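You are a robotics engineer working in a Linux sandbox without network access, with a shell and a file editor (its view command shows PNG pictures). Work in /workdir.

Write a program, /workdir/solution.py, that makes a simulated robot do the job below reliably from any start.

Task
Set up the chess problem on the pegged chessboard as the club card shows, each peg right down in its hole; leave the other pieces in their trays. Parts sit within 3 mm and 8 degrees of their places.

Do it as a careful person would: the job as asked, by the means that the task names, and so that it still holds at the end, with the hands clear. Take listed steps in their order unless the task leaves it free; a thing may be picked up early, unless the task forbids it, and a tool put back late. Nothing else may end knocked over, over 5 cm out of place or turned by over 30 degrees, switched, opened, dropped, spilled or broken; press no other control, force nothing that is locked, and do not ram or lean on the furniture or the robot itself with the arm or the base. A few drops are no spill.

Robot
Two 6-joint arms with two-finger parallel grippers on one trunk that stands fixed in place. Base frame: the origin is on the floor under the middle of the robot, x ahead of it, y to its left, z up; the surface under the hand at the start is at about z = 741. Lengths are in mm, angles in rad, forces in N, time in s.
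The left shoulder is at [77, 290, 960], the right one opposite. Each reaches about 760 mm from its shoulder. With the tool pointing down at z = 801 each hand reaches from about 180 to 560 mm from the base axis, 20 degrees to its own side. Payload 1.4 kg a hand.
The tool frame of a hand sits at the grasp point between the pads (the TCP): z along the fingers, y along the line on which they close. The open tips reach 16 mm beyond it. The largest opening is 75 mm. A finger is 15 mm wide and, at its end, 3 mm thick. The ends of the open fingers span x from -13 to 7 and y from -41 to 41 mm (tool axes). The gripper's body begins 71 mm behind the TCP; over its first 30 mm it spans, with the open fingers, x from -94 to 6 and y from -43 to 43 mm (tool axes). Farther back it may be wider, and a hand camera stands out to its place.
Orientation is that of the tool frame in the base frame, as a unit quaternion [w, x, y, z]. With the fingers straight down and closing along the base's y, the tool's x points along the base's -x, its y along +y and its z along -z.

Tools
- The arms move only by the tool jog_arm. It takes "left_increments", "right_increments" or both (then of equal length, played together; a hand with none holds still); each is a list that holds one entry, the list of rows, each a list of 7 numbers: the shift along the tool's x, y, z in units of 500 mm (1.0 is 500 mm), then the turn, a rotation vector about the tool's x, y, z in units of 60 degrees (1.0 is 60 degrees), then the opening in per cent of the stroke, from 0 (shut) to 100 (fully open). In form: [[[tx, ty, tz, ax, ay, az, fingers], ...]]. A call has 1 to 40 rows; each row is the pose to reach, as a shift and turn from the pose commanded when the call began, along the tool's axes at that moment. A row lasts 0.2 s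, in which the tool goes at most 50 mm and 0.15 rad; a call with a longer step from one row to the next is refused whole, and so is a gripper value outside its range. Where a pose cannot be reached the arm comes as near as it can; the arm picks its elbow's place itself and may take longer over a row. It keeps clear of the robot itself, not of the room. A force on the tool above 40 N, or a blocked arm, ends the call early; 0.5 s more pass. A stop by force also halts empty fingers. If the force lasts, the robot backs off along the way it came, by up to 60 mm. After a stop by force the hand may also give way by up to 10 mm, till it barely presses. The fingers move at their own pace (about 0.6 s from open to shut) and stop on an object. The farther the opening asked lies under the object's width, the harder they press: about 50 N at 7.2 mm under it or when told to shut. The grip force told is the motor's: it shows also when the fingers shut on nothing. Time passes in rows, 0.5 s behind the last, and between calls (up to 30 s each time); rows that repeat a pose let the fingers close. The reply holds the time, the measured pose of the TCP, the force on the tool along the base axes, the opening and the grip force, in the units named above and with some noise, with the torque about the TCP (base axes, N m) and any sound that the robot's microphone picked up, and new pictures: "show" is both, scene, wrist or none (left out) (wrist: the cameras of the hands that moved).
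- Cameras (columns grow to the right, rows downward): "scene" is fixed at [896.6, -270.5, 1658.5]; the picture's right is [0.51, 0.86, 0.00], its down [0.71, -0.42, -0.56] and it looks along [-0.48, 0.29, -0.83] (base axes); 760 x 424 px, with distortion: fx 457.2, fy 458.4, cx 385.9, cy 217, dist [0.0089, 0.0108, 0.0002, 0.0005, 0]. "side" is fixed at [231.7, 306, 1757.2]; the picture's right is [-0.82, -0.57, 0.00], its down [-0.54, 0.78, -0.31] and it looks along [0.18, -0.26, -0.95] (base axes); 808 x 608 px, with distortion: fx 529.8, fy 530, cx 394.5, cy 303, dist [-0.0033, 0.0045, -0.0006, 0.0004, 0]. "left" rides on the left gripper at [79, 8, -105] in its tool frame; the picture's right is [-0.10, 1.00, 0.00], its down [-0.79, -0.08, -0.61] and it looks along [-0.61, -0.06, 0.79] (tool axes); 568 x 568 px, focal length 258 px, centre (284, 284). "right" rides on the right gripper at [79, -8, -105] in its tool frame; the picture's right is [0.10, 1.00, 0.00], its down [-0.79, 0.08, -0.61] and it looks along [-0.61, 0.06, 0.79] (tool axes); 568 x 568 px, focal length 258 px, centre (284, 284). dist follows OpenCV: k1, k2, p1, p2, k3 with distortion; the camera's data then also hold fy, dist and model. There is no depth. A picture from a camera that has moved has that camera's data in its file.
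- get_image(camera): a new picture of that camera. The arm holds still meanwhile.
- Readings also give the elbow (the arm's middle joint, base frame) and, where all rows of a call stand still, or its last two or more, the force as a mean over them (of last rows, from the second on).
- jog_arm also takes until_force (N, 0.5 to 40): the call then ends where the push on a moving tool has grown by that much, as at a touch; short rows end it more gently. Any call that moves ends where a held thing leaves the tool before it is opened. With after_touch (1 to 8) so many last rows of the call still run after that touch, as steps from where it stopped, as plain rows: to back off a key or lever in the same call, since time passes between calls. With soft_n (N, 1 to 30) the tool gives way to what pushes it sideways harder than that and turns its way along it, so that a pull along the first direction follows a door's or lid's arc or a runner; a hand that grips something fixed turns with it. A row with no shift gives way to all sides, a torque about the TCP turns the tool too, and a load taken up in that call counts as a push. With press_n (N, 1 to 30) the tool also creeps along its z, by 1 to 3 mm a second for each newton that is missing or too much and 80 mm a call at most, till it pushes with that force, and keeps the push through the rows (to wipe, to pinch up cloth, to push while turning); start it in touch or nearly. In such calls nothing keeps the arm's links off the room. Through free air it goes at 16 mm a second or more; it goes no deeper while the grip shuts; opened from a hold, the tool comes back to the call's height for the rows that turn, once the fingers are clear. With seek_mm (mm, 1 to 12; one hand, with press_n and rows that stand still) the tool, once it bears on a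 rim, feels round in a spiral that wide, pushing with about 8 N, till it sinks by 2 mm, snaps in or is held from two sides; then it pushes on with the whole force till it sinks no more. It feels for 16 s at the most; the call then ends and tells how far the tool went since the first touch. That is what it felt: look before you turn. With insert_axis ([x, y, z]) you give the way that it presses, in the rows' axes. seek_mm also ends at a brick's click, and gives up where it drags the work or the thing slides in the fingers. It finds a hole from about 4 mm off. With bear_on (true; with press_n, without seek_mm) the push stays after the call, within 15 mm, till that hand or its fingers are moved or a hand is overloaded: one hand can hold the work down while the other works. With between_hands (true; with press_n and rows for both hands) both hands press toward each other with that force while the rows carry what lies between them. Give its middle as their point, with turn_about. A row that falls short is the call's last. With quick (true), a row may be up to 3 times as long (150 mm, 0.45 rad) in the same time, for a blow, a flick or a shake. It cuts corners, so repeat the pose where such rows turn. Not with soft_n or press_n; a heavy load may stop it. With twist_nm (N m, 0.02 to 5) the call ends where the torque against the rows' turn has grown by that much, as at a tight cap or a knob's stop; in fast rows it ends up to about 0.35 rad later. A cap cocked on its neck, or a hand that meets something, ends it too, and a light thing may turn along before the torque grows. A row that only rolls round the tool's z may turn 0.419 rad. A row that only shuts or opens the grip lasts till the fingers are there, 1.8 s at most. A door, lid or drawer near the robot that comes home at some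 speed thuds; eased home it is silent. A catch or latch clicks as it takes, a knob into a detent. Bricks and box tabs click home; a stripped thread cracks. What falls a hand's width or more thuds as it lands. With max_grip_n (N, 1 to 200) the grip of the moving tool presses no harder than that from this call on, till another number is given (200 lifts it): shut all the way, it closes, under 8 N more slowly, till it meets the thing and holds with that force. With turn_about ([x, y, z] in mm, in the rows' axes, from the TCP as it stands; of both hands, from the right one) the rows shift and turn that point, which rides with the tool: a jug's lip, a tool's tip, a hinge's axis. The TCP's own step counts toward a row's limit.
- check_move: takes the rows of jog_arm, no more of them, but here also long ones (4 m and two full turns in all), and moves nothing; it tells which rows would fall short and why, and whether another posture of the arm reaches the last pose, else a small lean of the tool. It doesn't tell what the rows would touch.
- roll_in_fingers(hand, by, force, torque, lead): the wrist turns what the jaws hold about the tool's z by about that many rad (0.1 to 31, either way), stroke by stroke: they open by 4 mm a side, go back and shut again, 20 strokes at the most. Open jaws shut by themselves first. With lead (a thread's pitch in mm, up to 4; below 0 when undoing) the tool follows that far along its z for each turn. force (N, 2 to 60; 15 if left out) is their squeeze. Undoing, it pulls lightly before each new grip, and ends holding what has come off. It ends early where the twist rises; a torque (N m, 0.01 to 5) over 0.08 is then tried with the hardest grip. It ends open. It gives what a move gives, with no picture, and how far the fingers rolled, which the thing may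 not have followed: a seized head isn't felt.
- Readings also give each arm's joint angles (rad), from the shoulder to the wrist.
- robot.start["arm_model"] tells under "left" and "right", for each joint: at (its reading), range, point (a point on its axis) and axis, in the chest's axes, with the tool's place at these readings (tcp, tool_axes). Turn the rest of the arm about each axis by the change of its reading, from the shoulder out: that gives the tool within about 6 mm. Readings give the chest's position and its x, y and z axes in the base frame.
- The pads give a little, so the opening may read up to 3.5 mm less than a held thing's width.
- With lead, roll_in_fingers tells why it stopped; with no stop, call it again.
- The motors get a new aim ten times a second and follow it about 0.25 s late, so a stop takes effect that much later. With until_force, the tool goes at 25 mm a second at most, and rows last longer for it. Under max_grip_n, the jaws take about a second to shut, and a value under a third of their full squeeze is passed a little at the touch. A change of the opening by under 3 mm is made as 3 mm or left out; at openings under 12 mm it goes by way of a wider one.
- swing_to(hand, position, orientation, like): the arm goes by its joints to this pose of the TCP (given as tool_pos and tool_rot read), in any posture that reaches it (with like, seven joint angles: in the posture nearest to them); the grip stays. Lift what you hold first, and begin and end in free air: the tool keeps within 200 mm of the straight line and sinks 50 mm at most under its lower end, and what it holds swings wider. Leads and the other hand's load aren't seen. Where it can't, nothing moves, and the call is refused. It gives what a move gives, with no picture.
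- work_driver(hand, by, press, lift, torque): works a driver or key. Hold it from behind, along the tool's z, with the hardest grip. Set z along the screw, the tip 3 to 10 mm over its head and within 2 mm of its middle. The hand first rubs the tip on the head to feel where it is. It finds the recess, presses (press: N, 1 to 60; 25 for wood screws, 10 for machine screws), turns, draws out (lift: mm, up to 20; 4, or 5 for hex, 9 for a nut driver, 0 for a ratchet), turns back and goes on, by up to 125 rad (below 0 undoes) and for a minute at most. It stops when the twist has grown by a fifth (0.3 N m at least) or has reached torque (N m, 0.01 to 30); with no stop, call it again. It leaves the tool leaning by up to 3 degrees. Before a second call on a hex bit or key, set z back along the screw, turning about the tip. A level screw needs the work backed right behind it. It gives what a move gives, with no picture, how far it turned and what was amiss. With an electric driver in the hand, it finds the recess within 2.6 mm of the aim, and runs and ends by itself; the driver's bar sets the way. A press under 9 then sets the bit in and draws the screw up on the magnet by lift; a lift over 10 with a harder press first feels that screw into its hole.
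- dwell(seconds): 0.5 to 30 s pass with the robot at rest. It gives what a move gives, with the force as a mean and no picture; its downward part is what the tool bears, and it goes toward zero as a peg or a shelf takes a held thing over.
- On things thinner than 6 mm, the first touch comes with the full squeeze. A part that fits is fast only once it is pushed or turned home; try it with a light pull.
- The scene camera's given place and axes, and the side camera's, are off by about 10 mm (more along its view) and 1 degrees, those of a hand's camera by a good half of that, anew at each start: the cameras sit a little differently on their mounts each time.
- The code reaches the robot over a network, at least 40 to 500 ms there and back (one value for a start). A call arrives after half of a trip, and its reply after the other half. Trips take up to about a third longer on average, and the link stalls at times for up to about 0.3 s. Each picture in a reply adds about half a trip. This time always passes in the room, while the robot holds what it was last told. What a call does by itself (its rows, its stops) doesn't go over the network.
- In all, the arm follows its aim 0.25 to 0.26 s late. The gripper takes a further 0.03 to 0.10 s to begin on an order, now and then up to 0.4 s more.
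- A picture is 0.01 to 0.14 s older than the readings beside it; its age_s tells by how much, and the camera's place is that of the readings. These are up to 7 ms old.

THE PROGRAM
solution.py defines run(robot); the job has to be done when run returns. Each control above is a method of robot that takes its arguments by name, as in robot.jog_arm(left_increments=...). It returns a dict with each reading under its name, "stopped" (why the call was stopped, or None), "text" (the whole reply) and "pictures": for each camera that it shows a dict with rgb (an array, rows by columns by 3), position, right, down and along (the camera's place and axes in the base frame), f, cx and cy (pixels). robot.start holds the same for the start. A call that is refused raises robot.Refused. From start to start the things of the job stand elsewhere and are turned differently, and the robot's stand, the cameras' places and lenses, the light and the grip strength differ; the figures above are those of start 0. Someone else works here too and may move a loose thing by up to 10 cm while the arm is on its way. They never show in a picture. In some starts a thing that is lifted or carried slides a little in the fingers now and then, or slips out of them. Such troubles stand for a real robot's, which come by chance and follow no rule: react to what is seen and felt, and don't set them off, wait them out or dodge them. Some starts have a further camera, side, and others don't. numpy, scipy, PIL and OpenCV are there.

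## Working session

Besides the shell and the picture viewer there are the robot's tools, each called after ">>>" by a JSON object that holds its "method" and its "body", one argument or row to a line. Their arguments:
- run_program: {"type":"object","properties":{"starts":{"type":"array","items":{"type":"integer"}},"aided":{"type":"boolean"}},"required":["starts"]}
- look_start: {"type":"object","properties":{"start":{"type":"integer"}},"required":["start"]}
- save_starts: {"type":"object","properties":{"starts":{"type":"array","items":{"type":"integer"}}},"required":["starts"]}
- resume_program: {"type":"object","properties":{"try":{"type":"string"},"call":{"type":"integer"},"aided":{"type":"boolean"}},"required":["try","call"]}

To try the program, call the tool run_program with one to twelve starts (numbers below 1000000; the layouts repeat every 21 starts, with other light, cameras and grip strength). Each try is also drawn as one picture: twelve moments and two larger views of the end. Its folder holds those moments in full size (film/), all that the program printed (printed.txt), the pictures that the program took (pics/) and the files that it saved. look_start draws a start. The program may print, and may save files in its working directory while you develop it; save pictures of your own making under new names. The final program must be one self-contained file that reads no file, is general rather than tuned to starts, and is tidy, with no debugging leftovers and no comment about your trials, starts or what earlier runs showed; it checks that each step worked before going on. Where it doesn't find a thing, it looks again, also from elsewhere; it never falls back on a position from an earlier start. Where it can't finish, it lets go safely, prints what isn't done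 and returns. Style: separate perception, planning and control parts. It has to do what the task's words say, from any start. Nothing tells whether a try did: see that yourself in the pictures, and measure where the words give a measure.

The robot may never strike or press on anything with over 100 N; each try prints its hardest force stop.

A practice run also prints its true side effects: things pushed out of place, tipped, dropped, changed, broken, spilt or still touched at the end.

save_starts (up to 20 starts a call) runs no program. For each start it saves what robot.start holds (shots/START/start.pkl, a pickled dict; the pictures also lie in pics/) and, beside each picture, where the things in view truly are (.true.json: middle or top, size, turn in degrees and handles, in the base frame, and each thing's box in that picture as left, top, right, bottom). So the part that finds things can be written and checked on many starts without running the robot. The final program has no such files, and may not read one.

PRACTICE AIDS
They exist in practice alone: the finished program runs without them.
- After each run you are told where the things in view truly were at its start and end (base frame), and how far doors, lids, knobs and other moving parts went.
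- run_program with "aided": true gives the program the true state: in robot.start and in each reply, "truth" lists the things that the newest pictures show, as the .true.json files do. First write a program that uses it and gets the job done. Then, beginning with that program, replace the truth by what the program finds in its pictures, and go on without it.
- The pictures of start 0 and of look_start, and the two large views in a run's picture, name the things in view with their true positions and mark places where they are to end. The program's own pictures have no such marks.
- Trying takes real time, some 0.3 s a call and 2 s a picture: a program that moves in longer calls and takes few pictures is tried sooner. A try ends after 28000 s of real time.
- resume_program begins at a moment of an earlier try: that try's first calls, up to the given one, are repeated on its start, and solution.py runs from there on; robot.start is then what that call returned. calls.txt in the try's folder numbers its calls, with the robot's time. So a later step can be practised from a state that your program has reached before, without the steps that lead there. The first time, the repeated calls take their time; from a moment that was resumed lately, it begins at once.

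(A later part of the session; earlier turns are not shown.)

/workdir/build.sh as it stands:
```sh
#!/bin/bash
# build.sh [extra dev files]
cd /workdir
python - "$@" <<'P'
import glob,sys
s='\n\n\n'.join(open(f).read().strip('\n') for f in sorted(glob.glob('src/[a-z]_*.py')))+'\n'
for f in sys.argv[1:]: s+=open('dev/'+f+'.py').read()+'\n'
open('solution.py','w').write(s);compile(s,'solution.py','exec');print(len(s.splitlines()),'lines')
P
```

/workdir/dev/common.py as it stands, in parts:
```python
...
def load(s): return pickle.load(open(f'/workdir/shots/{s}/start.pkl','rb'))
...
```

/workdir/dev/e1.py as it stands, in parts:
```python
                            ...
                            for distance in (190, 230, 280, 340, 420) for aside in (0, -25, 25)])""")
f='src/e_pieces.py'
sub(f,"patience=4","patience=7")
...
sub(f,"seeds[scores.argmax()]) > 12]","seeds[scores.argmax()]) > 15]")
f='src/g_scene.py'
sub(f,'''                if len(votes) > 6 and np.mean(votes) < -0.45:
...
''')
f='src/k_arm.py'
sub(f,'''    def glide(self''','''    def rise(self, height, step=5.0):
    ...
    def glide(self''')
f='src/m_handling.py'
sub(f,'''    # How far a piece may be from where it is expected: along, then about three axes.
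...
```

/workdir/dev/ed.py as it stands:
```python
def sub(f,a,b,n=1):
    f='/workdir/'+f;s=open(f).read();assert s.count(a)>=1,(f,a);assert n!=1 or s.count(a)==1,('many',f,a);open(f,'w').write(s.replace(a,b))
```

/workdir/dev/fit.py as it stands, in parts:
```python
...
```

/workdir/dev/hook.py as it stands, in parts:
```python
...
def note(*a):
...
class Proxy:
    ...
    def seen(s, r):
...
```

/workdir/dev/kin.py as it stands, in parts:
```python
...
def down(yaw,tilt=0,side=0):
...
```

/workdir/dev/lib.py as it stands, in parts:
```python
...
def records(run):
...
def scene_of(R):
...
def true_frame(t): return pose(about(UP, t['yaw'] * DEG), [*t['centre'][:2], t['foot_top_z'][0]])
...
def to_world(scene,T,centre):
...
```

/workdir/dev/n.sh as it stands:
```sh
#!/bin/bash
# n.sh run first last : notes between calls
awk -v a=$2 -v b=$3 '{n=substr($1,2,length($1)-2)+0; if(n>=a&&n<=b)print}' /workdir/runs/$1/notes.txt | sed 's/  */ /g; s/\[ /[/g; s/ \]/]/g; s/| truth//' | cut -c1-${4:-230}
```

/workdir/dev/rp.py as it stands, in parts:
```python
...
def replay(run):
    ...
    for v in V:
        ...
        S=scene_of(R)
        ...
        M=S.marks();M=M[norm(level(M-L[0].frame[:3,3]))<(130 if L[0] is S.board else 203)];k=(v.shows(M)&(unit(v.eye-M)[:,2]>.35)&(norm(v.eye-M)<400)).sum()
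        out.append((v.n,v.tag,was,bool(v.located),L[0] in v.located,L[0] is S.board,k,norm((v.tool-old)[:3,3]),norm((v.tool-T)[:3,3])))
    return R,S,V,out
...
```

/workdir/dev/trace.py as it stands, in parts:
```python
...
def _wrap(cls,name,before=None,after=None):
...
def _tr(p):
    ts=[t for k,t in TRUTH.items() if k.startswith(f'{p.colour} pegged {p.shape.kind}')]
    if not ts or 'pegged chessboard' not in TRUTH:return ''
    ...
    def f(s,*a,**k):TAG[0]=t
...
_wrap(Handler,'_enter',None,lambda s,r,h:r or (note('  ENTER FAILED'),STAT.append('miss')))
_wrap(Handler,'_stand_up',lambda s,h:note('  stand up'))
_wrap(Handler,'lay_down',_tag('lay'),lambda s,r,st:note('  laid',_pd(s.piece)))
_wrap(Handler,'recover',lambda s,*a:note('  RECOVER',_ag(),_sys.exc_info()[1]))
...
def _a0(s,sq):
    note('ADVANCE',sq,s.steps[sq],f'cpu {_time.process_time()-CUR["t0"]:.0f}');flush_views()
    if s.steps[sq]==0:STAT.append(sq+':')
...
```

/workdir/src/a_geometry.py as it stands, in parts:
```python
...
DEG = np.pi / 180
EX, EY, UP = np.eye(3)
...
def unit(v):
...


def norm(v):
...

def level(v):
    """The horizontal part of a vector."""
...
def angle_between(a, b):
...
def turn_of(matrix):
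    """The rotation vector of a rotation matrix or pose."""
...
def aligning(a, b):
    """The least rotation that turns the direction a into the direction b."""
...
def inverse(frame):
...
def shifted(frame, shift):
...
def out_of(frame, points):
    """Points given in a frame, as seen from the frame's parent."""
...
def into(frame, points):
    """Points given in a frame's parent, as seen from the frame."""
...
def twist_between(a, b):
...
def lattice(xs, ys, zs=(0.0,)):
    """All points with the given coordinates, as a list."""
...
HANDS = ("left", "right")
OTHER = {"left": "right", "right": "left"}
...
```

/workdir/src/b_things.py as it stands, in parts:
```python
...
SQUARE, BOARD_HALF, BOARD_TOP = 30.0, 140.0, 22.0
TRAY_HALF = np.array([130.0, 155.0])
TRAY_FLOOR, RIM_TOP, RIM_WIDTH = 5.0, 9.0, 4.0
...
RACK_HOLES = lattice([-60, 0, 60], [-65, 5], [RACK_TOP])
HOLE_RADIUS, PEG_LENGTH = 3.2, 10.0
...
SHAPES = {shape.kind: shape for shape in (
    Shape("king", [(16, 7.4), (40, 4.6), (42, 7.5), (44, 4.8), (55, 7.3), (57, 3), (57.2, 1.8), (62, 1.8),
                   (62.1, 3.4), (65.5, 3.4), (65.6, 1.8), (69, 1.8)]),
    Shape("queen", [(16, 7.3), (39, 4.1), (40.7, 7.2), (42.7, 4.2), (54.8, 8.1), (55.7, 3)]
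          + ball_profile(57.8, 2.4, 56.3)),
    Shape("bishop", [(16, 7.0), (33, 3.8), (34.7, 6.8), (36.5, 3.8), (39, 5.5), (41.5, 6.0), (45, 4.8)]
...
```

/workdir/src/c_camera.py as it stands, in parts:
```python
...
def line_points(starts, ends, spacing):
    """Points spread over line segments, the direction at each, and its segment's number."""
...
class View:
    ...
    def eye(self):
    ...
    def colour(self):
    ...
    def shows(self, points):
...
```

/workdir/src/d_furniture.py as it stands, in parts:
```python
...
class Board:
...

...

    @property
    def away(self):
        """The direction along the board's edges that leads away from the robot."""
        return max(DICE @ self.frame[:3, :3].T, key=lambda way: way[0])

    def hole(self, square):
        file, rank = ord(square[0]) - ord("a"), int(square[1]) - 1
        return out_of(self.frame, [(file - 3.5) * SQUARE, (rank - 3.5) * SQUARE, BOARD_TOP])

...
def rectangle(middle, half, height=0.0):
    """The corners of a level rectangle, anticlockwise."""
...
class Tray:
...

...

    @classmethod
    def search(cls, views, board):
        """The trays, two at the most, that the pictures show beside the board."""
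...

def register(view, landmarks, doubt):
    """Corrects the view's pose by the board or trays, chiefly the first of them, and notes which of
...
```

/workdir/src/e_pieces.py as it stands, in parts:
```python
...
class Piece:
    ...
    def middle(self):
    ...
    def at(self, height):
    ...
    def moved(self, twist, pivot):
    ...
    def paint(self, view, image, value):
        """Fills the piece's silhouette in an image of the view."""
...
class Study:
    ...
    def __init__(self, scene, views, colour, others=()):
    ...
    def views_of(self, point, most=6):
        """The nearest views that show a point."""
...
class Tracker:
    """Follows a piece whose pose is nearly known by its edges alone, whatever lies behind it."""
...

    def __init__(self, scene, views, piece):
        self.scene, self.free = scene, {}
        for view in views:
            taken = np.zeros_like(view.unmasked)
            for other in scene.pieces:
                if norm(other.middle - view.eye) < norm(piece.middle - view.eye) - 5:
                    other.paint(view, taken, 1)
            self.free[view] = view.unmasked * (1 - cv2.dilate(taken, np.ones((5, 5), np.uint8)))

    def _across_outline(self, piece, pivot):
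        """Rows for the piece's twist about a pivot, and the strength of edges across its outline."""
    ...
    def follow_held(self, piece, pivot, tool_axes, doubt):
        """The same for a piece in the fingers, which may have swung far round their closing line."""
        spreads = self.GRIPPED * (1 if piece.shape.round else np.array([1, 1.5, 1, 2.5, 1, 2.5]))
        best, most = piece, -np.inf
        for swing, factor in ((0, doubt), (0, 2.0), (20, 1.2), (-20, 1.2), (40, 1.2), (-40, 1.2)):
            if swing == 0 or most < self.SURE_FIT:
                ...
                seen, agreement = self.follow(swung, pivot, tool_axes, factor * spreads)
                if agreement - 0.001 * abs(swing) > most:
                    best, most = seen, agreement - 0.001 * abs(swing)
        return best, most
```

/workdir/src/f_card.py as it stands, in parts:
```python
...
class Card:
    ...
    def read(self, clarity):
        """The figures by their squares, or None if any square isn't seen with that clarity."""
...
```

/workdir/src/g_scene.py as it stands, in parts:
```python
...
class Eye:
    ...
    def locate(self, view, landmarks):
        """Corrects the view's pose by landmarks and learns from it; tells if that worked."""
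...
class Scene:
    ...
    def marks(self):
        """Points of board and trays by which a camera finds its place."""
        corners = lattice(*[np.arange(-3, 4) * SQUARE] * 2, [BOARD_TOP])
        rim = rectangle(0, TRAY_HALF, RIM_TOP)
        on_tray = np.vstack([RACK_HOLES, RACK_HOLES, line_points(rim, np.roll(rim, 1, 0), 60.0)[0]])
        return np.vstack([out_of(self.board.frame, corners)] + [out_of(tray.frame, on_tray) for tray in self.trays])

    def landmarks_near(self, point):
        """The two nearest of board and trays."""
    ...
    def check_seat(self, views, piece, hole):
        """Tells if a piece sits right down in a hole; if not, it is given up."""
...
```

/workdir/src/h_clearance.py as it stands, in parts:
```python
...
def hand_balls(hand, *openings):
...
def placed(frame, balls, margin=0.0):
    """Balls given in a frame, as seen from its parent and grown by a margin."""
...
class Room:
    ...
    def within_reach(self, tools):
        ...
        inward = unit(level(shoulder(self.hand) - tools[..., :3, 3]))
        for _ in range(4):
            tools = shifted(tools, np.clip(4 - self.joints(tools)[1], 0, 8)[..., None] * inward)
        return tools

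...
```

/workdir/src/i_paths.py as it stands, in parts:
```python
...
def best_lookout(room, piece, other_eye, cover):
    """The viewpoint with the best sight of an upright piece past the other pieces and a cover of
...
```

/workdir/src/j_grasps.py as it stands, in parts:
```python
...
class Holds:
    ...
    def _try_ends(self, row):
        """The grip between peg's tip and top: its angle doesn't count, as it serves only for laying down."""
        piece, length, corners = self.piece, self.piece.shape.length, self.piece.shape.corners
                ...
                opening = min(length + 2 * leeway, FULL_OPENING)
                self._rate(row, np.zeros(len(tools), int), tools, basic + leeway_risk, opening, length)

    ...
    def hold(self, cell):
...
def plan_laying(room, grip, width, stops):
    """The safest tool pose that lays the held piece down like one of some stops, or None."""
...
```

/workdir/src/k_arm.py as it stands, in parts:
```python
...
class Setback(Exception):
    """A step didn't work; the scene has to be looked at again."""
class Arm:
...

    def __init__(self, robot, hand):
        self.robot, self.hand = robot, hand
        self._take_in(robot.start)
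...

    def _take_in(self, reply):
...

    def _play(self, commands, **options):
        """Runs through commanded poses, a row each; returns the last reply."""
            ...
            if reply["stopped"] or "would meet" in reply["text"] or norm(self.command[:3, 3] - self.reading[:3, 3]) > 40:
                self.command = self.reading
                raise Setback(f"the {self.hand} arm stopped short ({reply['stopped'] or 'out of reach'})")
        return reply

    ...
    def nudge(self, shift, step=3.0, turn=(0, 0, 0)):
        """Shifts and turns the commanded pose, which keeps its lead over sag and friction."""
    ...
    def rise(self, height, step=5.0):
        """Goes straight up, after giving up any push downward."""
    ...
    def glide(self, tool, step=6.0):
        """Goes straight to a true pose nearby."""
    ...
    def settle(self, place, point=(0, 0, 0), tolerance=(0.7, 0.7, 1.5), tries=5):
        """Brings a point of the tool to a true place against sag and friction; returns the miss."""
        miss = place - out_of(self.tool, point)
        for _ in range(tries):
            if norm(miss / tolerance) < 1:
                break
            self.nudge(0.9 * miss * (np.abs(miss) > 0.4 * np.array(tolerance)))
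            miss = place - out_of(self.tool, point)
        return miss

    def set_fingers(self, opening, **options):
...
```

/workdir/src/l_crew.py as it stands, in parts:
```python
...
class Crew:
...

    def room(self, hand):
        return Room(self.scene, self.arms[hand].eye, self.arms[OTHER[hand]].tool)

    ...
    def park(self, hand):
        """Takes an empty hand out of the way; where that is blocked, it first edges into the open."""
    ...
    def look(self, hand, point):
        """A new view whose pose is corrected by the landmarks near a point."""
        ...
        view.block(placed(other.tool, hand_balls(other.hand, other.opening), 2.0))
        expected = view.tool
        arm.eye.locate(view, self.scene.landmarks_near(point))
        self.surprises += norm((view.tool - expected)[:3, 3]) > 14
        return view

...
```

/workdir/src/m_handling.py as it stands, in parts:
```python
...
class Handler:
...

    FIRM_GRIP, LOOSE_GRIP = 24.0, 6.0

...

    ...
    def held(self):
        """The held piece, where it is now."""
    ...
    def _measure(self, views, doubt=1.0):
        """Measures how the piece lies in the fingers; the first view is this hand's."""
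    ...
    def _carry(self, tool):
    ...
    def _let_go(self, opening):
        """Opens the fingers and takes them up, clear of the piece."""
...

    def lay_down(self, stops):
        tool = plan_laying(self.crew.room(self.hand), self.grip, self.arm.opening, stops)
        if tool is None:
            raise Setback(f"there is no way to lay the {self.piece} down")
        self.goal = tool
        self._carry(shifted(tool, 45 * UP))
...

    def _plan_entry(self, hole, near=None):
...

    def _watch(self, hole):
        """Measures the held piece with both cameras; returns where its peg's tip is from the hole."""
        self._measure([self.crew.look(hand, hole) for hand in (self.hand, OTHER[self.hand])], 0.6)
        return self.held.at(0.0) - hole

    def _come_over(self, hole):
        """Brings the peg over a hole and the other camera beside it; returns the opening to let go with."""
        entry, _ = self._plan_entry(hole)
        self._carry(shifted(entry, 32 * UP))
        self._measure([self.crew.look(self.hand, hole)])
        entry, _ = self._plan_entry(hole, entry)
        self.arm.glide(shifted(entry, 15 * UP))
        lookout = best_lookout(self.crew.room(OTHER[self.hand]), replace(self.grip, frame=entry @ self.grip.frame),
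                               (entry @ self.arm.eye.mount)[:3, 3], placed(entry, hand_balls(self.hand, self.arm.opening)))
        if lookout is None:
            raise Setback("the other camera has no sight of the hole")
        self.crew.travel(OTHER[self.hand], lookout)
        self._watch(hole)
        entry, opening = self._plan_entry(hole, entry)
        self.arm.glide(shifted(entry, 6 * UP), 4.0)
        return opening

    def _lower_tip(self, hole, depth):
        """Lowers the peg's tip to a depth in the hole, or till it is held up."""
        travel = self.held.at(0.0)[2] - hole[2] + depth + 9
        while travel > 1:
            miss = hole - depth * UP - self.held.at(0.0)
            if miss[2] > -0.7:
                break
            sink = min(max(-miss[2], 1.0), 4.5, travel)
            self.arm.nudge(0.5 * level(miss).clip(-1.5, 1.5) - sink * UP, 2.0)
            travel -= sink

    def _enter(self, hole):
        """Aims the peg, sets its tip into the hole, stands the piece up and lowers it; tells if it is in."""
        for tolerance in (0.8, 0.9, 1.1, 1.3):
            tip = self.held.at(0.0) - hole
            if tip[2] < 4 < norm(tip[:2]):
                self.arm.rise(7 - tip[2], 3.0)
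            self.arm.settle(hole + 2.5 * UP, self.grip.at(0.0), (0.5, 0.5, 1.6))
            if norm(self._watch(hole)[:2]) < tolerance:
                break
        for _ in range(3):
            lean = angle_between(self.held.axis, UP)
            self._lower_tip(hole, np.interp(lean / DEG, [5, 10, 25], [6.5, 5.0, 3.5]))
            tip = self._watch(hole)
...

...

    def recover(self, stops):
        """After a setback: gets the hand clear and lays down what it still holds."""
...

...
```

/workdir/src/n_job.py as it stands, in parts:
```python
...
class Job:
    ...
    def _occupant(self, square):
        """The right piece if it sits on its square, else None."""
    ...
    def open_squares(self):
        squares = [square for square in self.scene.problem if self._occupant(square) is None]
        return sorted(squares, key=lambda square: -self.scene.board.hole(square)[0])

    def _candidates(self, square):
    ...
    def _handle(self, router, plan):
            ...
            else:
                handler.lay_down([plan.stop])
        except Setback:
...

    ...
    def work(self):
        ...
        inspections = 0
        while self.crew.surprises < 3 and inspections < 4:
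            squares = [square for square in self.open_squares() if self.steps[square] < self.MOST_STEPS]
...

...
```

```bash
cd /workdir/dev && export OMP_NUM_THREADS=1 OPENBLAS_NUM_THREADS=1; sleep 100; cat /tmp/a.txt; kill -- -$(cat /tmp/bash_jobs.1000/83c0e1da7652/pid); sed -i "s/^        out.append((v.n/        vars(v).pop('colour',0);vars(v).pop('grey',0)\n        out.append((v.n/" rp.py; free -m | head -2; (timeout 470 python -u rp.py 021_start11 021_start5 > /tmp/b.txt & timeout 470 python -u rp.py 021_start2 > /tmp/c.txt; wait); cat /tmp/b.txt /tmp/c.txt
```

```text
               total        used        free      shared  buff/cache   available
Mem:            3984        3155         920          13          65         828
021_start11 246 unlocated 25 -> 17 | primary unfit with marks: board [0, 0, 0, 0, 0, 6] tray [(4, 373), (4, 377), (7, 77), (7, 80), (11, 302)] | jumps []
021_start5 279 unlocated 8 -> 7 | primary unfit with marks: board [0, 0, 1, 2, 2, 5] tray [(4, 71), (4, 74), (4, 77)] | jumps [(84, 7), (406, 10), (710, 6)]
021_start2 486 unlocated 157 -> 10 | primary unfit with marks: board [2, 2, 2, 2, 4, 4] tray [(11, 812), (11, 816), (11, 820), (11, 838), (11, 848)] | jumps [(95, 9), (102, 8), (104, 5), (106, 8), (123, 7), (316, 12), (722, 7), (794, 7), (824, 6), (826, 8), (828, 7), (834, 6), (836, 9), (935, 5), (939, 6), (1088, 5), (1274, 8), (1282, 5), (1284, 14), (1289, 8), (1291, 8), (1366, 5)]
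```

```bash
cd /workdir/dev && export OMP_NUM_THREADS=1 OPENBLAS_NUM_THREADS=1; ps aux --sort=-rss | head -4 | cut -c1-150; free -m | head -2; python - <<'E'
from lib import *
for d in sorted(glob.glob('../runs/02*')):
    run=d.split('/')[-1];f=sorted(glob.glob(d+'/state_*'),key=lambda f:int(f.split('_')[-1][:-3]))[0];st=pickle.load(open(f,'rb'));T=st['truth'];o=[]
    for F,n in zip(sorted(st['trays'],key=lambda F:F[1,3]),('black','white')):
        a=inverse(st['board'])@F;b=inverse(true_frame(T['pegged chessboard']))@true_frame(T[n+' chessmen tray']);t=twist_between(a,b);o.append((t[:2].round(1),round(t[5]/DEG,1)))
    print(run,*[f'{a} {b}' for a,b in o],[np.round(norm(np.array(st['arms'][h]['err']['errors'])[:,:3]).mean()) for h in HANDS])
E
./n.sh 021_start2 84 125 200 | grep -v aim
```

```text
USER       PID %CPU %MEM    VSZ   RSS TTY      STAT START   TIME COMMAND
root         1  0.5  0.3  66564 14256 ?        S<Ll Jan03   2:02 /process_api --firecracker-init --addr 0.0.0.0:2024 --max-ws-buffer-size 32768 --bloc
agent     6869  0.0  0.1   7112  4208 ?        R    04:08   0:00 ps aux --sort=-rss
               total        used        free      shared  buff/cache   available
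Mem:            3984         307        2709          13        1192        3676
020_start0 [ 0.  -2.3] -0.5 [-0.1  2.7] -0.6 [np.float64(27.0), np.float64(31.0)]
020_start8 [-1.2 -2.2] -0.4 [-0.3  2.4] -0.4 [np.float64(15.0), np.float64(14.0)]
021_start10 [ 0.  -1.6] -0.6 [-0.3  2.1] -0.7 [np.float64(22.0), np.float64(20.0)]
021_start11 [-0.6  1.2] -0.3 [ 0.  -1.1] -0.3 [np.float64(18.0), np.float64(16.0)]
021_start12 [-0.4  0.8] 0.3 [-0.7 -0.3] 0.3 [np.float64(14.0), np.float64(21.0)]
021_start2 [-0.4 -1.7] -0.6 [0.1 1.5] -0.6 [np.float64(28.0), np.float64(33.0)]
021_start3 [ 0.1 -0.1] 0.2 [ 0.6 -0.4] 0.2 [np.float64(19.0), np.float64(31.0)]
021_start4 [-1.1  0.3] 0.1 [0.1 0.9] 0.1 [np.float64(19.0), np.float64(28.0)]
021_start5 [-0.6  0.2] 0.1 [1.6 0.3] 0.0 [np.float64(26.0), np.float64(15.0)]
021_start6 [-0.2  2. ] 0.4 [ 0.2 -2. ] 0.3 [np.float64(24.0), np.float64(21.0)]
[93] held 0.67/0.66 open 14.2 pivot [0.1 0.2 11.4] gamma -88 out -1 dtip [0.6 0.6 0.8] tilt 93  d[0.3 0.5 -1.] tilt 93 @93
[95] locate r lay True [3.3 -7.2 -4.4 -0.4 -0.1 0.2]
[99] laid black king [317. 68.3 748.8] tilt 93 head -120  d[0.3 0.7 -0.2] tilt 93 @99
[99] ADVANCE h8 3 cpu 76
[102] locate l examine True [6.7 -3.8 -1.8 0.4 -0.3 0.2]
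[104] locate l examine True [4.8 -1.6 -1.9 0.1 -0.1 0.2]
[104] PLAN H black king [317.4 67. 749.8] tilt 93 head -119  d[0.7 -0.6 0.8] tilt 93 @104 risk 1.6 left s 54 open 32 [306.2 46.9 759.1] tilt -33 head -119 roll 0 skew 0 pad [-2.6 0. 10.5] to [649.9 77
[118] held 0.76/0.76 open 13.4 pivot [-3.3 -0.1 12.] gamma 59 out -1 dtip [-1.2 0.5 2.3] tilt 92  d[1.2 -0.6 -0.6] tilt 93 @118
[120] locate l set True [6.8 1.4 0.4 -0.2 0.1 -0.2]
[120] held 0.70/0.70 open 13.4 pivot [-3.5 -0.1 12.4] gamma 59 out -1 dtip [-0. 0.1 0.1] tilt 1 tip [5.8 2.9 34.7]  d[1.3 0.9 0.2] tilt 1 @120
[124] held 0.70/0.70 open 13.4 pivot [-3.2 -0.1 11.7] gamma 59 out -1 dtip [0.2 -0.1 -0.6] tilt 1 tip [0.2 0.7 14.4]  d[0.7 0.8 -0.1] tilt 1 @124
[125] over [639.9 82.8 826.1] tilt 59 head -23 roll -0
```

```bash
cd /workdir/dev && export OMP_NUM_THREADS=1 OPENBLAS_NUM_THREADS=1; cat > hf.py <<'E'
"hf.py runs: replay held fits, old vs new"
from lib import *
import collections
for run in sys.argv[1:]:
    R=records(run);V={v.n:v for v in views_of(R)};S=scene_of(R);G=collections.defaultdict(list);o=[];FT={};TT={}
    for r in R:
        for t in (r.get('reply') or {}).get('truth') or []:
            if 'chessboard' in t['name'] or 'chessmen' in t['name']:FT={**FT,t['name']:t}
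        if r['kind']=='fit' and r['spreads'][0]>r['spreads'][1]*1.2:G[r['call']].append(r);TT[r['call']]=FT
    for n,g in G.items():
        r=g[0];vs=[V[k] for k in r['views']];p=Piece(r['piece'][0],SHAPES[r['piece'][1]],r['prior']);S.pieces=[Piece(a,SHAPES[k],f) for a,k,f in r['others']]
        if not any(q.colour==p.colour and norm(q.middle-p.middle)<90 for q in S.pieces):continue
        ts=[t for v in vs for t in v.truth or [] if t['name']==f'{p.colour} pegged {p.shape.kind}']
        if not ts:continue
        t=min(ts,key=lambda t:norm(to_world(S,TT[n],t['centre'])-p.middle));c=to_world(S,TT[n],t['centre'])
        if norm(c-p.middle)>15:continue
        k=int(np.argmax([a['agree']-.001*s for a,s in zip(g,(0,0,20,20,40,40))]));old=replace(p,frame=g[k]['piece'][2])
        new,ag=Tracker(S,vs,p).follow_held(p,r['pivot'],r['axes'],r['spreads'][0]/2.5)
        e=lambda q:(norm(q.middle-c),abs(angle_between(q.axis,UP)/DEG-t['tilt']))
        o.append((n,*e(old),g[k]['agree'],*e(new),ag))
        for v in vs:vars(v).pop('colour',0)
    o=np.array(o);print(run,len(o),'mean',o[:,1:].mean(0),'bad tilt',(o[:,2]>6).sum(),(o[:,5]>6).sum(),'min agree',o[:,3].min().round(2),np.sort(o[:,6])[:3],o[o[:,5]>6,0],flush=True)
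E
python - <<'E'
from ed import sub
sub('src/e_pieces.py','''    def __init__(self, scene, views, piece):
        self.scene, self.free = scene, {}
        for view in views:
            taken = np.zeros_like(view.unmasked)
            for other in scene.pieces:
                if norm(other.middle - view.eye) < norm(piece.middle - view.eye) - 5:
                    other.paint(view, taken, 1)
''','''    def __init__(self, scene, views, piece):
        """Leaves out of each view the pieces in front of this one, and those of its own colour."""
        self.scene, self.free = scene, {}
        others = [other for other in scene.pieces if norm(other.middle - piece.middle) > 12]
        for view in views:
            taken = np.zeros_like(view.unmasked)
            for other in others:
                if other.colour == piece.colour or norm(other.middle - view.eye) < norm(piece.middle - view.eye):
                    other.paint(view, taken, 1)
''')
sub('src/e_pieces.py','''                if agreement - 0.001 * abs(swing) > most:
                    best, most = seen, agreement - 0.001 * abs(swing)
        return best, most''','''                score = agreement - 0.12 * angle_between(seen.axis, piece.axis)
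                if score > most:
                    best, most = (seen, agreement), score
        return best''')
sub('src/e_pieces.py','best, most = piece, -np.inf\n        for swing','best, most = None, -np.inf\n        for swing')
E
(timeout 560 python hf.py 021_start11 021_start5 021_start3 021_start4 > /tmp/b.txt & timeout 560 python hf.py 021_start2 021_start10 021_start12 > /tmp/c.txt; wait); cat /tmp/b.txt /tmp/c.txt
```

```text
021_start11 29 mean [1.54 1.73 0.66 1.48 1.67 0.69] bad tilt 1 1 min agree 0.54 [0.59 0.62 0.62] [334.]
021_start5 60 mean [1.99 2.81 0.68 1.83 2.99 0.68] bad tilt 4 7 min agree 0.59 [0.6  0.62 0.63] [333. 406. 486. 496. 499. 525. 538.]
021_start3 28 mean [1.18 0.81 0.7  1.24 0.85 0.7 ] bad tilt 0 0 min agree 0.58 [0.63 0.63 0.64] []
021_start4 29 mean [1.71 1.32 0.71 1.74 1.08 0.72] bad tilt 0 0 min agree 0.64 [0.64 0.65 0.66] []
021_start2 65 mean [1.91 1.74 0.66 1.7  1.1  0.67] bad tilt 2 1 min agree 0.59 [0.59 0.59 0.59] [386.]
021_start10 32 mean [0.94 0.64 0.72 0.95 0.69 0.73] bad tilt 0 0 min agree 0.61 [0.67 0.67 0.68] []
021_start12 25 mean [1.46 1.57 0.68 1.4  1.46 0.71] bad tilt 2 2 min agree 0.59 [0.59 0.61 0.64] [516. 678.]
```

```bash
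cd /workdir/dev && export OMP_NUM_THREADS=1 OPENBLAS_NUM_THREADS=1; python - <<'E'
from lib import *
for run in ('021_start2','021_start5','021_start12','021_start4','021_start11','020_start0'):
    C=[r for r in records(run) if r['kind']=='call' and r['name']=='jog_arm'];o=[];F=[]
    for i,r in enumerate(C):
        h=list(r['kw'])[0].split('_')[0]
        if r['reply'][h+'_tool_pos'][2]>840 or r['reply'][h+'_grip_width']>74:F.append(r['reply'][h+'_contact_force'])
        if r['kw'].get('max_grip_n')==6:
            j=i
            while C[j+1]['call']==C[j]['call']+1:j+=1
            o.append(f"{r['call']}:{C[i-1]['reply'][h+'_finger_force']:.0f}>{r['reply'][h+'_finger_force']:.0f}>{C[j]['reply'][h+'_finger_force']:.0f} F{max(norm(np.array(c['reply'][h+'_contact_force'][:2])) for c in C[i:j+1]):.0f}")
    print(run,*o[:12],'| free',np.percentile(np.abs(F),[90,99],axis=0).round(1).tolist())
print(SHAPES['pawn'].profile if hasattr(SHAPES['pawn'],'profile') else vars(SHAPES['pawn']).keys())
E
sed -n 1,60p ../src/b_things.py | cut -c1-200
```

```text
021_start2 221:25>7>8 F6 337:21>21>21 F9 349:21>21>21 F14 376:21>21>20 F11 414:20>20>21 F8 422:21>20>20 F9 430:20>21>21 F6 471:21>20>21 F9 481:21>20>21 F13 493:21>20>20 F10 526:21>21>21 F9 536:21>21>20 F12 | free [[4.3, 2.3, 1.7], [6.1, 3.7, 3.1]]
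021_start5 134:22>8>7 F3 212:20>7>7 F4 323:26>25>25 F4 487:22>23>22 F4 526:23>22>22 F4 547:22>23>22 F4 586:23>23>23 F4 628:22>23>22 F4 666:22>22>23 F5 696:22>22>22 F3 | free [[4.5, 2.0, 2.1], [5.8, 2.9, 5.2]]
021_start12 162:21>8>8 F6 240:21>7>8 F5 395:23>23>23 F7 482:21>7>8 F5 642:25>25>25 F6 | free [[4.7, 2.4, 1.8], [5.9, 3.8, 2.3]]
021_start4 236:22>8>8 F4 377:24>24>24 F4 570:19>8>8 F3 | free [[4.6, 2.1, 1.4], [6.0, 3.4, 2.3]]
021_start11 144:21>8>7 F5 462:20>6>7 F5 472:7>7>7 F7 534:20>8>8 F5 653:20>7>7 F1 | free [[4.4, 2.1, 1.7], [5.4, 3.6, 2.0]]
020_start0 381:24>8>7 F4 436:23>7>8 F6 535:22>8>7 F3 | free [[4.9, 2.0, 1.8], [5.9, 3.0, 2.7]]
[[ 0.    1.4 ]
 [ 3.    2.9 ]
 [10.    2.9 ]
 [10.01  9.5 ]
 [14.    9.5 ]
 [16.    6.5 ]
 [25.3   3.6 ]
 [26.8   5.8 ]
 [28.3   3.16]
 [29.47  4.53]
 [31.    5.5 ]
 [32.74  5.96]
 [34.54  5.89]
 [36.24  5.28]
 [37.69  4.2 ]
 [38.74  2.73]
 [39.31  1.02]]
# The open left gripper's outline as its camera sees it (tool frame), how each corner follows
# the opening, and the corners at which a sharp edge to the next one begins.
GRIPPER_CORNERS = np.array([
    [6.3, -62.33, -65.41], [6.3, -62.2, -52.7], [6.3, -44.74, -10.89], [6.3, -40.05, 16.0],
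    [6.3, -37.38, 16.0], [-4.89, -37.38, 16.0], [-17.58, -37.55, 2.76], [-55.01, -40.2, -37.84],
    [-1.38, -15.13, -68.75], [-1.19, -3.19, -68.86], [6.3, 2.5, -74.58], [6.3, 2.44, -68.06],
    [6.3, 6.12, -62.39], [6.3, 25.05, -62.42], [-44.89, 39.36, -27.56], [-17.58, 37.55, 2.76],
    [-4.89, 37.38, 16.0], [6.3, 37.38, 16.0], [6.3, 40.05, 16.0], [6.3, 44.74, -10.89],
    [6.3, 60.4, -48.82], [6.3, 60.54, -53.16], [6.3, 60.57, -68.12]])
GRIPPER_TRAVEL = np.array([-0.5] * 8 + [0.0] * 2 + [0.5] * 13)
GRIPPER_EDGES = np.array([0, 1, 2, 3, 4, 5, 6, 8, 10, 12, 14, 15, 16, 17, 18, 19, 21])


def gripper_outline(hand, opening):
    return (GRIPPER_CORNERS + np.outer(GRIPPER_TRAVEL * (opening - FULL_OPENING), EY)) * [1, SIDE[hand], 1]


# ======================================================================================
# The things of the job. The frames of board and trays lie on the table, under their middles.
# ======================================================================================

TABLE = 741.0  # All heights count from the table; what it differs from this goes into the arms' errors.
SQUARE, BOARD_HALF, BOARD_TOP = 30.0, 140.0, 22.0
TRAY_HALF = np.array([130.0, 155.0])
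TRAY_FLOOR, RIM_TOP, RIM_WIDTH = 5.0, 9.0, 4.0
RACK_MIDDLE, RACK_HALF, RACK_TOP = np.array([0.0, -30.0]), np.array([90.0, 65.0]), 17.0
RACK_HOLES = lattice([-60, 0, 60], [-65, 5], [RACK_TOP])
HOLE_RADIUS, PEG_LENGTH = 3.2, 10.0
COLOURS = ("white", "black")
SQUARES = [file + rank for file in "abcdefgh" for rank in "12345678"]


def box(middle, half, top):
    """The low and high corner of a box that stands on the table."""
    return np.r_[np.subtract(middle, half), 0.0], np.r_[np.add(middle, half), top]


BOARD_BOX = box([0, 0], BOARD_HALF, BOARD_TOP)
TRAY_BOXES = [box([0, 0], TRAY_HALF, TRAY_FLOOR), box(RACK_MIDDLE, RACK_HALF, RACK_TOP)] + [
    box(way * (TRAY_HALF - RIM_WIDTH / 2), np.where(way, RIM_WIDTH / 2, TRAY_HALF), RIM_TOP)
    for way in np.array([[1, 0], [-1, 0], [0, 1], [0, -1]])]


def ball_profile(middle, radius, start):
    angles = np.linspace(np.arcsin((start - middle) / radius), 1.4, 9)
    return list(zip(middle + radius * np.sin(angles), radius * np.cos(angles)))


class Shape:
    """A kind of piece. Its frame sits at the peg's tip, with z up its axis. It is turned to a
    profile of (height, radius); slabs of (half thickness, [(height, x)]) are added to that."""

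    FOOT = [(0, 1.4), (3, 2.9), (10, 2.9), (10.01, 9.5), (14, 9.5)]

    def __init__(self, kind, profile, slabs=()):
        self.kind, self.profile, self.round = kind, np.array(self.FOOT + profile, float), not slabs
        edges = np.diff(self.profile, axis=0)
        hollow = 1 + np.flatnonzero(edges[:-1, 0] * edges[1:, 1] > edges[:-1, 1] * edges[1:, 0])
        circle = about(UP, np.arange(28) * np.pi / 14)[:, :, 0] * 1.004
        self.parts = [np.vstack([radius * circle + height * UP for height, radius in self.profile[first:last + 1]])
```

```bash
cd /workdir/dev && export OMP_NUM_THREADS=1 OPENBLAS_NUM_THREADS=1; python - <<'E'
from ed import sub
s=open('/workdir/src/m_handling.py').read()
i=s.index('    def _watch(self, hole):');j=s.index('    def recover(')
s=s[:i]+'''    def _watch(self, hole):
        """Measures the held piece with both cameras; returns where its peg's tip is from the hole."""
        self._measure([self.crew.look(hand, hole) for hand in (self.hand, OTHER[self.hand])], 0.6)
        if self.crew.confused:
            raise Setback("the board isn't where it was")
        return self.held.at(0.0) - hole

    def _post_lookout(self, entry):
        """Brings the other camera to where it will see the peg go in."""
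        lookout = best_lookout(self.crew.room(OTHER[self.hand]), replace(self.grip, frame=entry @ self.grip.frame),
                               (entry @ self.arm.eye.mount)[:3, 3], placed(entry, hand_balls(self.hand, self.arm.opening)))
        if lookout is None:
            raise Setback("the other camera has no sight of the hole")
        self.crew.travel(OTHER[self.hand], lookout)

    def _come_over(self, hole):
        """Brings the peg over a hole and the other camera beside it; returns the opening to let go
        with. Where the piece turns out to lie otherwise in the fingers, the hand comes in anew."""
        entry, _ = self._plan_entry(hole)
        for _ in range(4):
            self.crew.park(OTHER[self.hand])
            self._carry(shifted(entry, 32 * UP))
            self._measure([self.crew.look(self.hand, hole)])
            entry, _ = self._plan_entry(hole, entry)
            if self.arm.turn_to(entry) > 14 * DEG:
                continue
            self.arm.glide(shifted(entry, 15 * UP))
            self._post_lookout(entry)
            self._watch(hole)
            entry, opening = self._plan_entry(hole, entry)
            if self.arm.turn_to(entry) < 14 * DEG:
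                self.arm.glide(shifted(entry, 6 * UP), 4.0)
                return opening
        raise Setback(f"the {self.piece} doesn't stay put in the fingers")

    def _aim_tip(self, hole):
        """Brings the peg's tip just over the hole's middle."""
        for tolerance in (0.8, 0.9, 1.1, 1.3):
            tip = self.held.at(0.0) - hole
            if tip[2] < 4 < norm(tip[:2]):
                self.arm.rise(7 - tip[2], 3.0)
            self.arm.settle(hole + 2.5 * UP, self.grip.at(0.0), (0.5, 0.5, 1.6))
            if norm(self._watch(hole)[:2]) < tolerance:
                break

    def _lower_tip(self, hole, depth):
        """Lowers the peg's tip to a depth in the hole, or till it is held up. Returns how deep it is
        seen in the hole, whose place then also tells how the piece leans."""
        travel = self.held.at(0.0)[2] - hole[2] + depth + 9
        while travel > 1 and not self.arm.resists(-UP):
            miss = hole - depth * UP - self.held.at(0.0)
            if miss[2] > -0.7:
                break
            sink = min(max(-miss[2], 1.0), 4.0, travel)
            self.arm.nudge(0.5 * level(miss).clip(-1.5, 1.5) - sink * UP, 2.0)
            travel -= sink
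        tip = self._watch(hole)
        if tip[2] > -1.5 or norm(tip[:2]) > max(3.0, 0.5 - 0.8 * tip[2]):
            return 0.0
        self._peg_is_at(hole + tip[2] / 2 * UP)
        return -tip[2]

    def _peg_is_at(self, place):
        """Takes the piece to have swung in the fingers so that its axis runs through a place."""
        pivot = self.grip.at(self.hold.height)
        swing = aligning(self.grip.axis, pivot - into(self.arm.tool, place))
        self.grip = self.grip.moved(np.r_[0, 0, 0, turn_of(swing)], pivot)

    def _stand_up(self, hole, depth):
        """With the peg's tip in the hole, leads the piece upright; it swings in the loosened grip."""
        self.arm.set_fingers(0.0, max_grip_n=self.LOOSE_GRIP)
        pivot, tip = self.grip.at(self.hold.height), hole - np.clip(depth - 1, 3.5, 6) * UP
        for axis in (unit(self.held.axis + UP), UP):
            self.arm.settle(tip + self.hold.height * axis, pivot, (1.5, 1.5, 2.0), 3)
        self._peg_is_at(tip)

    def _enter(self, hole):
        """Sets the peg's tip into the hole, stands the piece up and lowers it; tells if it is in."""
        self._aim_tip(hole)
        for upright in np.array([5, 5.5, 7]) * DEG:
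            lean = angle_between(self.held.axis, UP)
            depth = self._lower_tip(hole, np.interp(lean / DEG, [5, 10, 25], [6.5, 5.0, 3.5]))
            if not depth:
                break
            if angle_between(self.held.axis, UP) < upright:
                return self._lower_tip(hole, PEG_LENGTH) > 6
            self._stand_up(hole, depth)
        return False

    def _back_out(self, hole):
        """Lifts the peg clear of the board, takes a firm grip again and measures the piece."""
        self.arm.rise(5 + max(hole[2] - self.held.at(0.0)[2], 0), 3.0)
        self.arm.set_fingers(0.0, max_grip_n=self.FIRM_GRIP)
        self._watch(hole)

    def set_in(self, hole):
        """Sets the held piece right down in a hole, lets go and checks that it sits there."""
        opening, planned = self._come_over(hole), self.grip
        for misses in itertools.count(1):
            if self._enter(hole):
                break
            self._back_out(hole)
            if misses == 6:
                raise Setback(f"the peg of the {self.piece} doesn't go in")
            if misses == 3:
                self.scene.failed_poses.append(self.goal)
            if misses == 3 or angle_between(self.grip.axis, planned.axis) > 10 * DEG:
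                opening, planned = self._come_over(hole), self.grip
        self._let_go(opening)
        if not self.scene.check_seat([self.crew.look(hand, hole) for hand in HANDS], self.piece, hole):
            raise Setback(f"the {self.piece} isn't seen sitting in its hole")

'''+s[j:]
s=s.replace('FIRM_GRIP, LOOSE_GRIP = 24.0, 6.0','FIRM_GRIP, LOOSE_GRIP = 34.0, 6.0')
open('/workdir/src/m_handling.py','w').write(s)

sub('src/k_arm.py','''                self.command = self.reading
                raise''','''                self._take_in(self.robot.dwell(seconds=1.0))
                self.command = self.reading
                raise''')
sub('src/k_arm.py','''    def _play(self''','''    def turn_to(self, tool):
        return norm(twist_between(self.tool, tool)[3:])

    def resists(self, way):
        """Tells if something pushes back against a direction by more than the joints' friction does."""
        return -self.force @ unit(way) > self.MOST_PUSH

    def _play(self''')
sub('src/k_arm.py','''    def __init__(self, robot, hand):
''','''    MOST_PUSH = 10.0

    def __init__(self, robot, hand):
''')
sub('src/k_arm.py','''        """Brings a point of the tool to a true place against sag and friction; returns the miss."""
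        miss = place - out_of(self.tool, point)
        for _ in range(tries):
            if norm(miss / tolerance) < 1:
                break
            self.nudge(0.9 * miss * (np.abs(miss) > 0.4 * np.array(tolerance)))
            miss = place - out_of(self.tool, point)
        return miss
''','''        """Brings a point of the tool to a true place against sag and friction, but no farther down
        than onto what lies beneath."""
        for _ in range(tries):
            miss = place - out_of(self.tool, point)
            if self.resists(-UP):
                miss[2] = max(miss[2], 0)
            if norm(miss / tolerance) < 1:
                break
            self.nudge(0.9 * miss * (np.abs(miss) > 0.4 * np.array(tolerance)))
''')
# marks
sub('src/g_scene.py','''        """Points of board and trays by which a camera finds its place."""
        corners = lattice(*[np.arange(-3, 4) * SQUARE] * 2, [BOARD_TOP])
        rim = rectangle(0, TRAY_HALF, RIM_TOP)
        on_tray = np.vstack([RACK_HOLES, RACK_HOLES, line_points(rim, np.roll(rim, 1, 0), 60.0)[0]])
        return np.vstack([out_of(self.board.frame, corners)] + [out_of(tray.frame, on_tray) for tray in self.trays])
''','''        """Points of board and trays by which a camera finds its place."""
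        return np.vstack([landmark.marks for landmark in [self.board] + self.trays])
''')
sub('src/d_furniture.py','''    def hole(self, square):''','''    @property
    def marks(self):
        return out_of(self.frame, lattice(*[np.arange(-3, 4) * SQUARE] * 2, [BOARD_TOP]))

    def hole(self, square):''')
sub('src/d_furniture.py','''    @classmethod
    def search(cls, views, board):''','''    @property
    def marks(self):
        rim = rectangle(0, TRAY_HALF, RIM_TOP)
        return out_of(self.frame, np.vstack([RACK_HOLES, RACK_HOLES, line_points(rim, np.roll(rim, 1, 0), 60.0)[0]]))

    @classmethod
    def search(cls, views, board):''')
sub('src/l_crew.py','''        expected = view.tool
        arm.eye.locate(view, self.scene.landmarks_near(point))
        self.surprises += norm((view.tool - expected)[:3, 3]) > 14
''','''        expected, landmarks = view.tool, self.scene.landmarks_near(point)
        arm.eye.locate(view, landmarks)
        self.surprises += is_missing(view, landmarks[0]) or norm((view.tool - expected)[:3, 3]) > 18
''')
sub('src/l_crew.py','''    def room(self, hand):''','''    @property
    def confused(self):
        return self.surprises >= 4

    def room(self, hand):''')
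sub('src/d_furniture.py','''def register(''','''def is_missing(view, landmark):
    """Tells if a registered view has a plain sight of a landmark's place, and doesn't show it there."""
    rays = view.eye - landmark.marks
    in_sight = view.shows(landmark.marks) & (unit(rays)[:, 2] > 0.35) & (norm(rays) < 400)
    return in_sight.sum() > 15 and landmark not in view.located


def register(''')
sub('src/n_job.py','self.crew.surprises < 3 and','not self.crew.confused and')
sub('src/n_job.py','''        squares = [square for square in self.scene.problem if self._occupant(square) is None]
        return sorted(squares, key=lambda square: -self.scene.board.hole(square)[0])
''','''        """The squares still to be filled: those far off and those that will be hemmed in come first."""
        holes = {square: self.scene.board.hole(square) for square in self.scene.problem}
        urgency = {square: hole[0] + 12 * sum(norm(hole - other) < 1.2 * SQUARE for other in holes.values())
                   for square, hole in holes.items() if self._occupant(square) is None}
        return sorted(urgency, key=urgency.get, reverse=True)
''')
sub('src/n_job.py','    for _ in range(3):\n        try:\n            job.take','    for _ in range(4):\n        try:\n            job.take')
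sub('src/n_job.py','handler.lay_down([plan.stop])','handler.lay_down([plan.stop], router.table_spots)')
sub('src/m_handling.py','''    def lay_down(self, stops):
        tool = plan_laying(self.crew.room(self.hand), self.grip, self.arm.opening, stops)
        if tool is None:
            raise Setback(f"there is no way to lay the {self.piece} down")
''','''    def lay_down(self, *choices):
        """Lays the held piece down like one of some stops, from the first list that has a feasible one."""
        for stops in choices:
            tool = plan_laying(self.crew.room(self.hand), self.grip, self.arm.opening, stops)
            if tool is not None:
                break
        else:
            raise Setback(f"there is no way to lay the {self.piece} down")
''')
sub('dev/trace.py',"_wrap(Handler,'_stand_up',lambda s,h:note('  stand up'))","_wrap(Handler,'_stand_up',lambda s,*a:note('  stand up'))")
sub('dev/trace.py',"lambda s,r,st:note('  laid'","lambda s,r,*a:note('  laid'")
sub('dev/trace.py',"note('ADVANCE',sq,s.steps[sq],","note('ADVANCE',sq,s.steps[sq],'surprises',s.crew.surprises,")
sub('dev/trace.py',"LIMIT=8","LIMIT=12")
E
grep -n "settle(" ../src/*.py | grep "=" | grep -v tolerance= ; grep -B3 -A3 "no way to lay" ../runs/021_start{3,5,11}/notes.txt | grep "PLAN\|held\|laid" | sed 's/.*notes.txt.//; s/  */ /g; s/\[ /[/g; s/ \]/]/g; s/| truth//' | cut -c1-250; ls ../runs/021_start2/state_2*
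```

```text
[627] held 0.59/0.60/0.59/0.60/0.58/0.59 open 59.0 pivot [-5.1 0.7 20.] gamma 164 out 57 dtip [-5.9 0.7 8.2] tilt 93  d[11.1 1.7 -7.6] tilt 91 @627
[634] laid white queen [312.3 -7.9 750.7] tilt 92 head 30  d[1.6 -7.7 0.7] tilt 92 @634
[81] held 0.73/0.73 open 59.0 pivot [2.9 -0.7 9.9] gamma -153 out 57 dtip [1.8 -0.7 -0.7] tilt 92  d[1.3 -1.3 -1.] tilt 92 @81
[89] laid white queen [345.4 108.2 749.1] tilt 92 head 60  d[-2.3 -1.1 -0.9] tilt 92 @89
[166] held 0.81/0.81 open 45.4 pivot [0.7 -0.6 11.9] gamma -147 out 57 dtip [-0.4 -0.6 0.9] tilt 91  d[2.3 -0.9 -0.] tilt 92 @166
[173] laid black rook [346.2 110. 750.2] tilt 93 head 60  d[8.3 -4.7 0.2] tilt 92 @173
[377] held 0.71/0.71 open 48.2 pivot [2.2 -0.4 12.3] gamma -150 out 57 dtip [0.9 -0.4 0.6] tilt 98  d[1.5 -1.7 0.] tilt 98 @377
[384] laid white knight [301.5 108.7 749.7] tilt 99 head 60  d[3.7 -3.8 0.7] tilt 97 @384
[388] PLAN H white knight [298.2 112.3 749.2] tilt 98 head 58  d[0.5 -0.1 0.2] tilt 97 @388 risk 3.3 left s 35 open 44 [305.2 124.1 759.7] tilt -30 head 74 roll 2 skew -15 pad [-3.2 -0. 12.] to [569.6 55.9 777.4]
../runs/021_start2/state_234.pk
../runs/021_start2/state_290.pk
```

```bash
cd /workdir/dev && export OMP_NUM_THREADS=1 OPENBLAS_NUM_THREADS=1; python - <<'E'
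from ed import sub
sub('src/j_grasps.py','''        """The grip between peg's tip and top: its angle doesn't count, as it serves only for laying down."""''','''        """The grip between peg's tip and top. It serves only for laying down, so its columns stand not for
        angles but for the side that the hand comes from."""''')
sub('src/j_grasps.py','np.zeros(len(tools), int), tools','(heading > 0).astype(int), tools')
E
echo "RESUME='021_start2/state_290'" > res.py; cd ..; ./build.sh hook trace res; cd dev; python fit.py 021_start3 615 628 50
```

```text
2917 lines
```

View /workdir/v/fit.png

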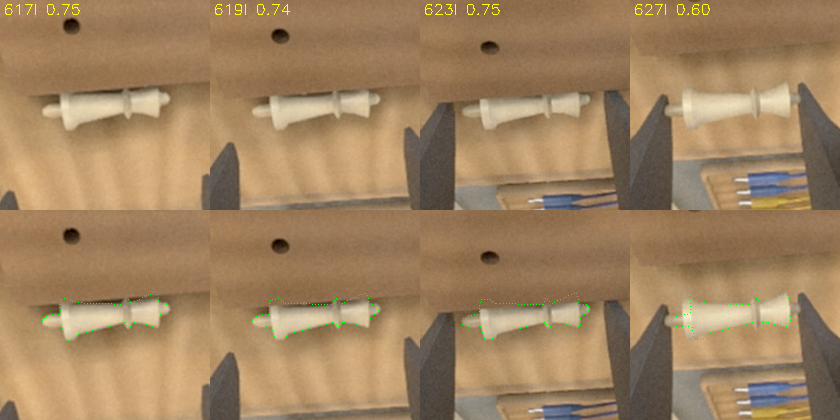

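>>> {"method": "resume_program", "body": {
  "try": "021_start2",
  "call": 290,
  "aided": true
}}

```text
start 2: the program ran to its end; ended at 1142 s after 358 calls; force stops 0; side effects: none; picture: runs/022_start2/film.png
truly, at the start (base frame, mm): pegged chessboard middle [521.0, 187.0, 761.0], turned -84.0 degrees; white pegged king middle [449.0, 652.0, 764.0], turned -178.0 degrees; white pegged pawn middle [388.0, 486.0, 774.0], turned 88.0 degrees; white pegged knight middle [502.0, 419.0, 768.0], turned -146.0 degrees; white pegged queen middle [599.0, 501.0, 764.0], turned 53.0 degrees; black pegged pawn middle [440.0, -62.0, 774.0], turned -83.0 degrees; black pegged rook middle [434.0, -13.0, 766.0], turned -126.0 degrees; black pegged king middle [542.0, -225.0, 763.0], turned -96.0 degrees; black pegged pawn middle [607.0, -73.0, 774.0], turned -28.0 degrees; white pegged rook middle [431.0, 571.0, 780.0], turned -85.0 degrees; black pegged queen middle [496.0, -126.0, 787.0], turned -85.0 degrees; white chessmen tray middle [502.0, 517.0, 758.0], turned -85.0 degrees; white pegged bishop middle [501.0, 577.0, 783.0], turned -85.0 degrees; black pegged knight middle [572.0, -179.0, 781.0], turned -85.0 degrees; black chessmen tray middle [561.0, -120.0, 758.0], turned -85.0 degrees; sandwich press plate middle [624.0, -639.0, 1003.0], turned to -0.0 degrees (shut 0.0, open 100.0)
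truly, at the end (base frame, mm): pegged chessboard middle [521.0, 187.0, 761.0], turned -84.0 degrees; white pegged king middle [423.0, 102.0, 796.0], turned -18.0 degrees; white pegged pawn middle [454.0, 105.0, 781.0], turned 38.0 degrees; white pegged knight middle [576.0, 87.0, 786.0], turned 77.0 degrees; white pegged queen middle [534.0, 203.0, 792.0], turned 15.0 degrees; black pegged pawn middle [603.0, 119.0, 781.0], turned -91.0 degrees; black pegged rook middle [627.0, 182.0, 785.0], turned 128.0 degrees; black pegged king middle [636.0, 93.0, 796.0], turned 90.0 degrees; black pegged pawn middle [606.0, 90.0, 781.0], turned 41.0 degrees; white pegged rook middle [431.0, 571.0, 780.0], turned -85.0 degrees; white chessmen tray middle [502.0, 517.0, 758.0], turned -85.0 degrees; black pegged queen middle [496.0, -126.0, 787.0], turned -85.0 degrees; white pegged bishop middle [501.0, 577.0, 783.0], turned -85.0 degrees; sandwich press switch middle [504.0, -536.0, 938.0], turned to -7.0 degrees (shut -7.0, open 7.0); black pegged knight middle [572.0, -179.0, 781.0], turned -85.0 degrees; black chessmen tray middle [561.0, -120.0, 758.0], turned -85.0 degrees
truly, parts that move: sandwich press plate turns from 0 (shut) to 100 (open) degrees: -0 at the start, -0 to -0 on the way, -0 at the end; sandwich press switch turns from -7 (shut) to 7 (open) degrees: -7 at the start, -7 to -7 on the way, -7 at the end
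Looking again, as the left arm stopped short (stopped in row 4 (left hand): the held thing left the tool; the commanded pose is now the measured one).
True []
g7: H h6: H d5: T H ! H g2: H g1: T H inspect cpu 109
```

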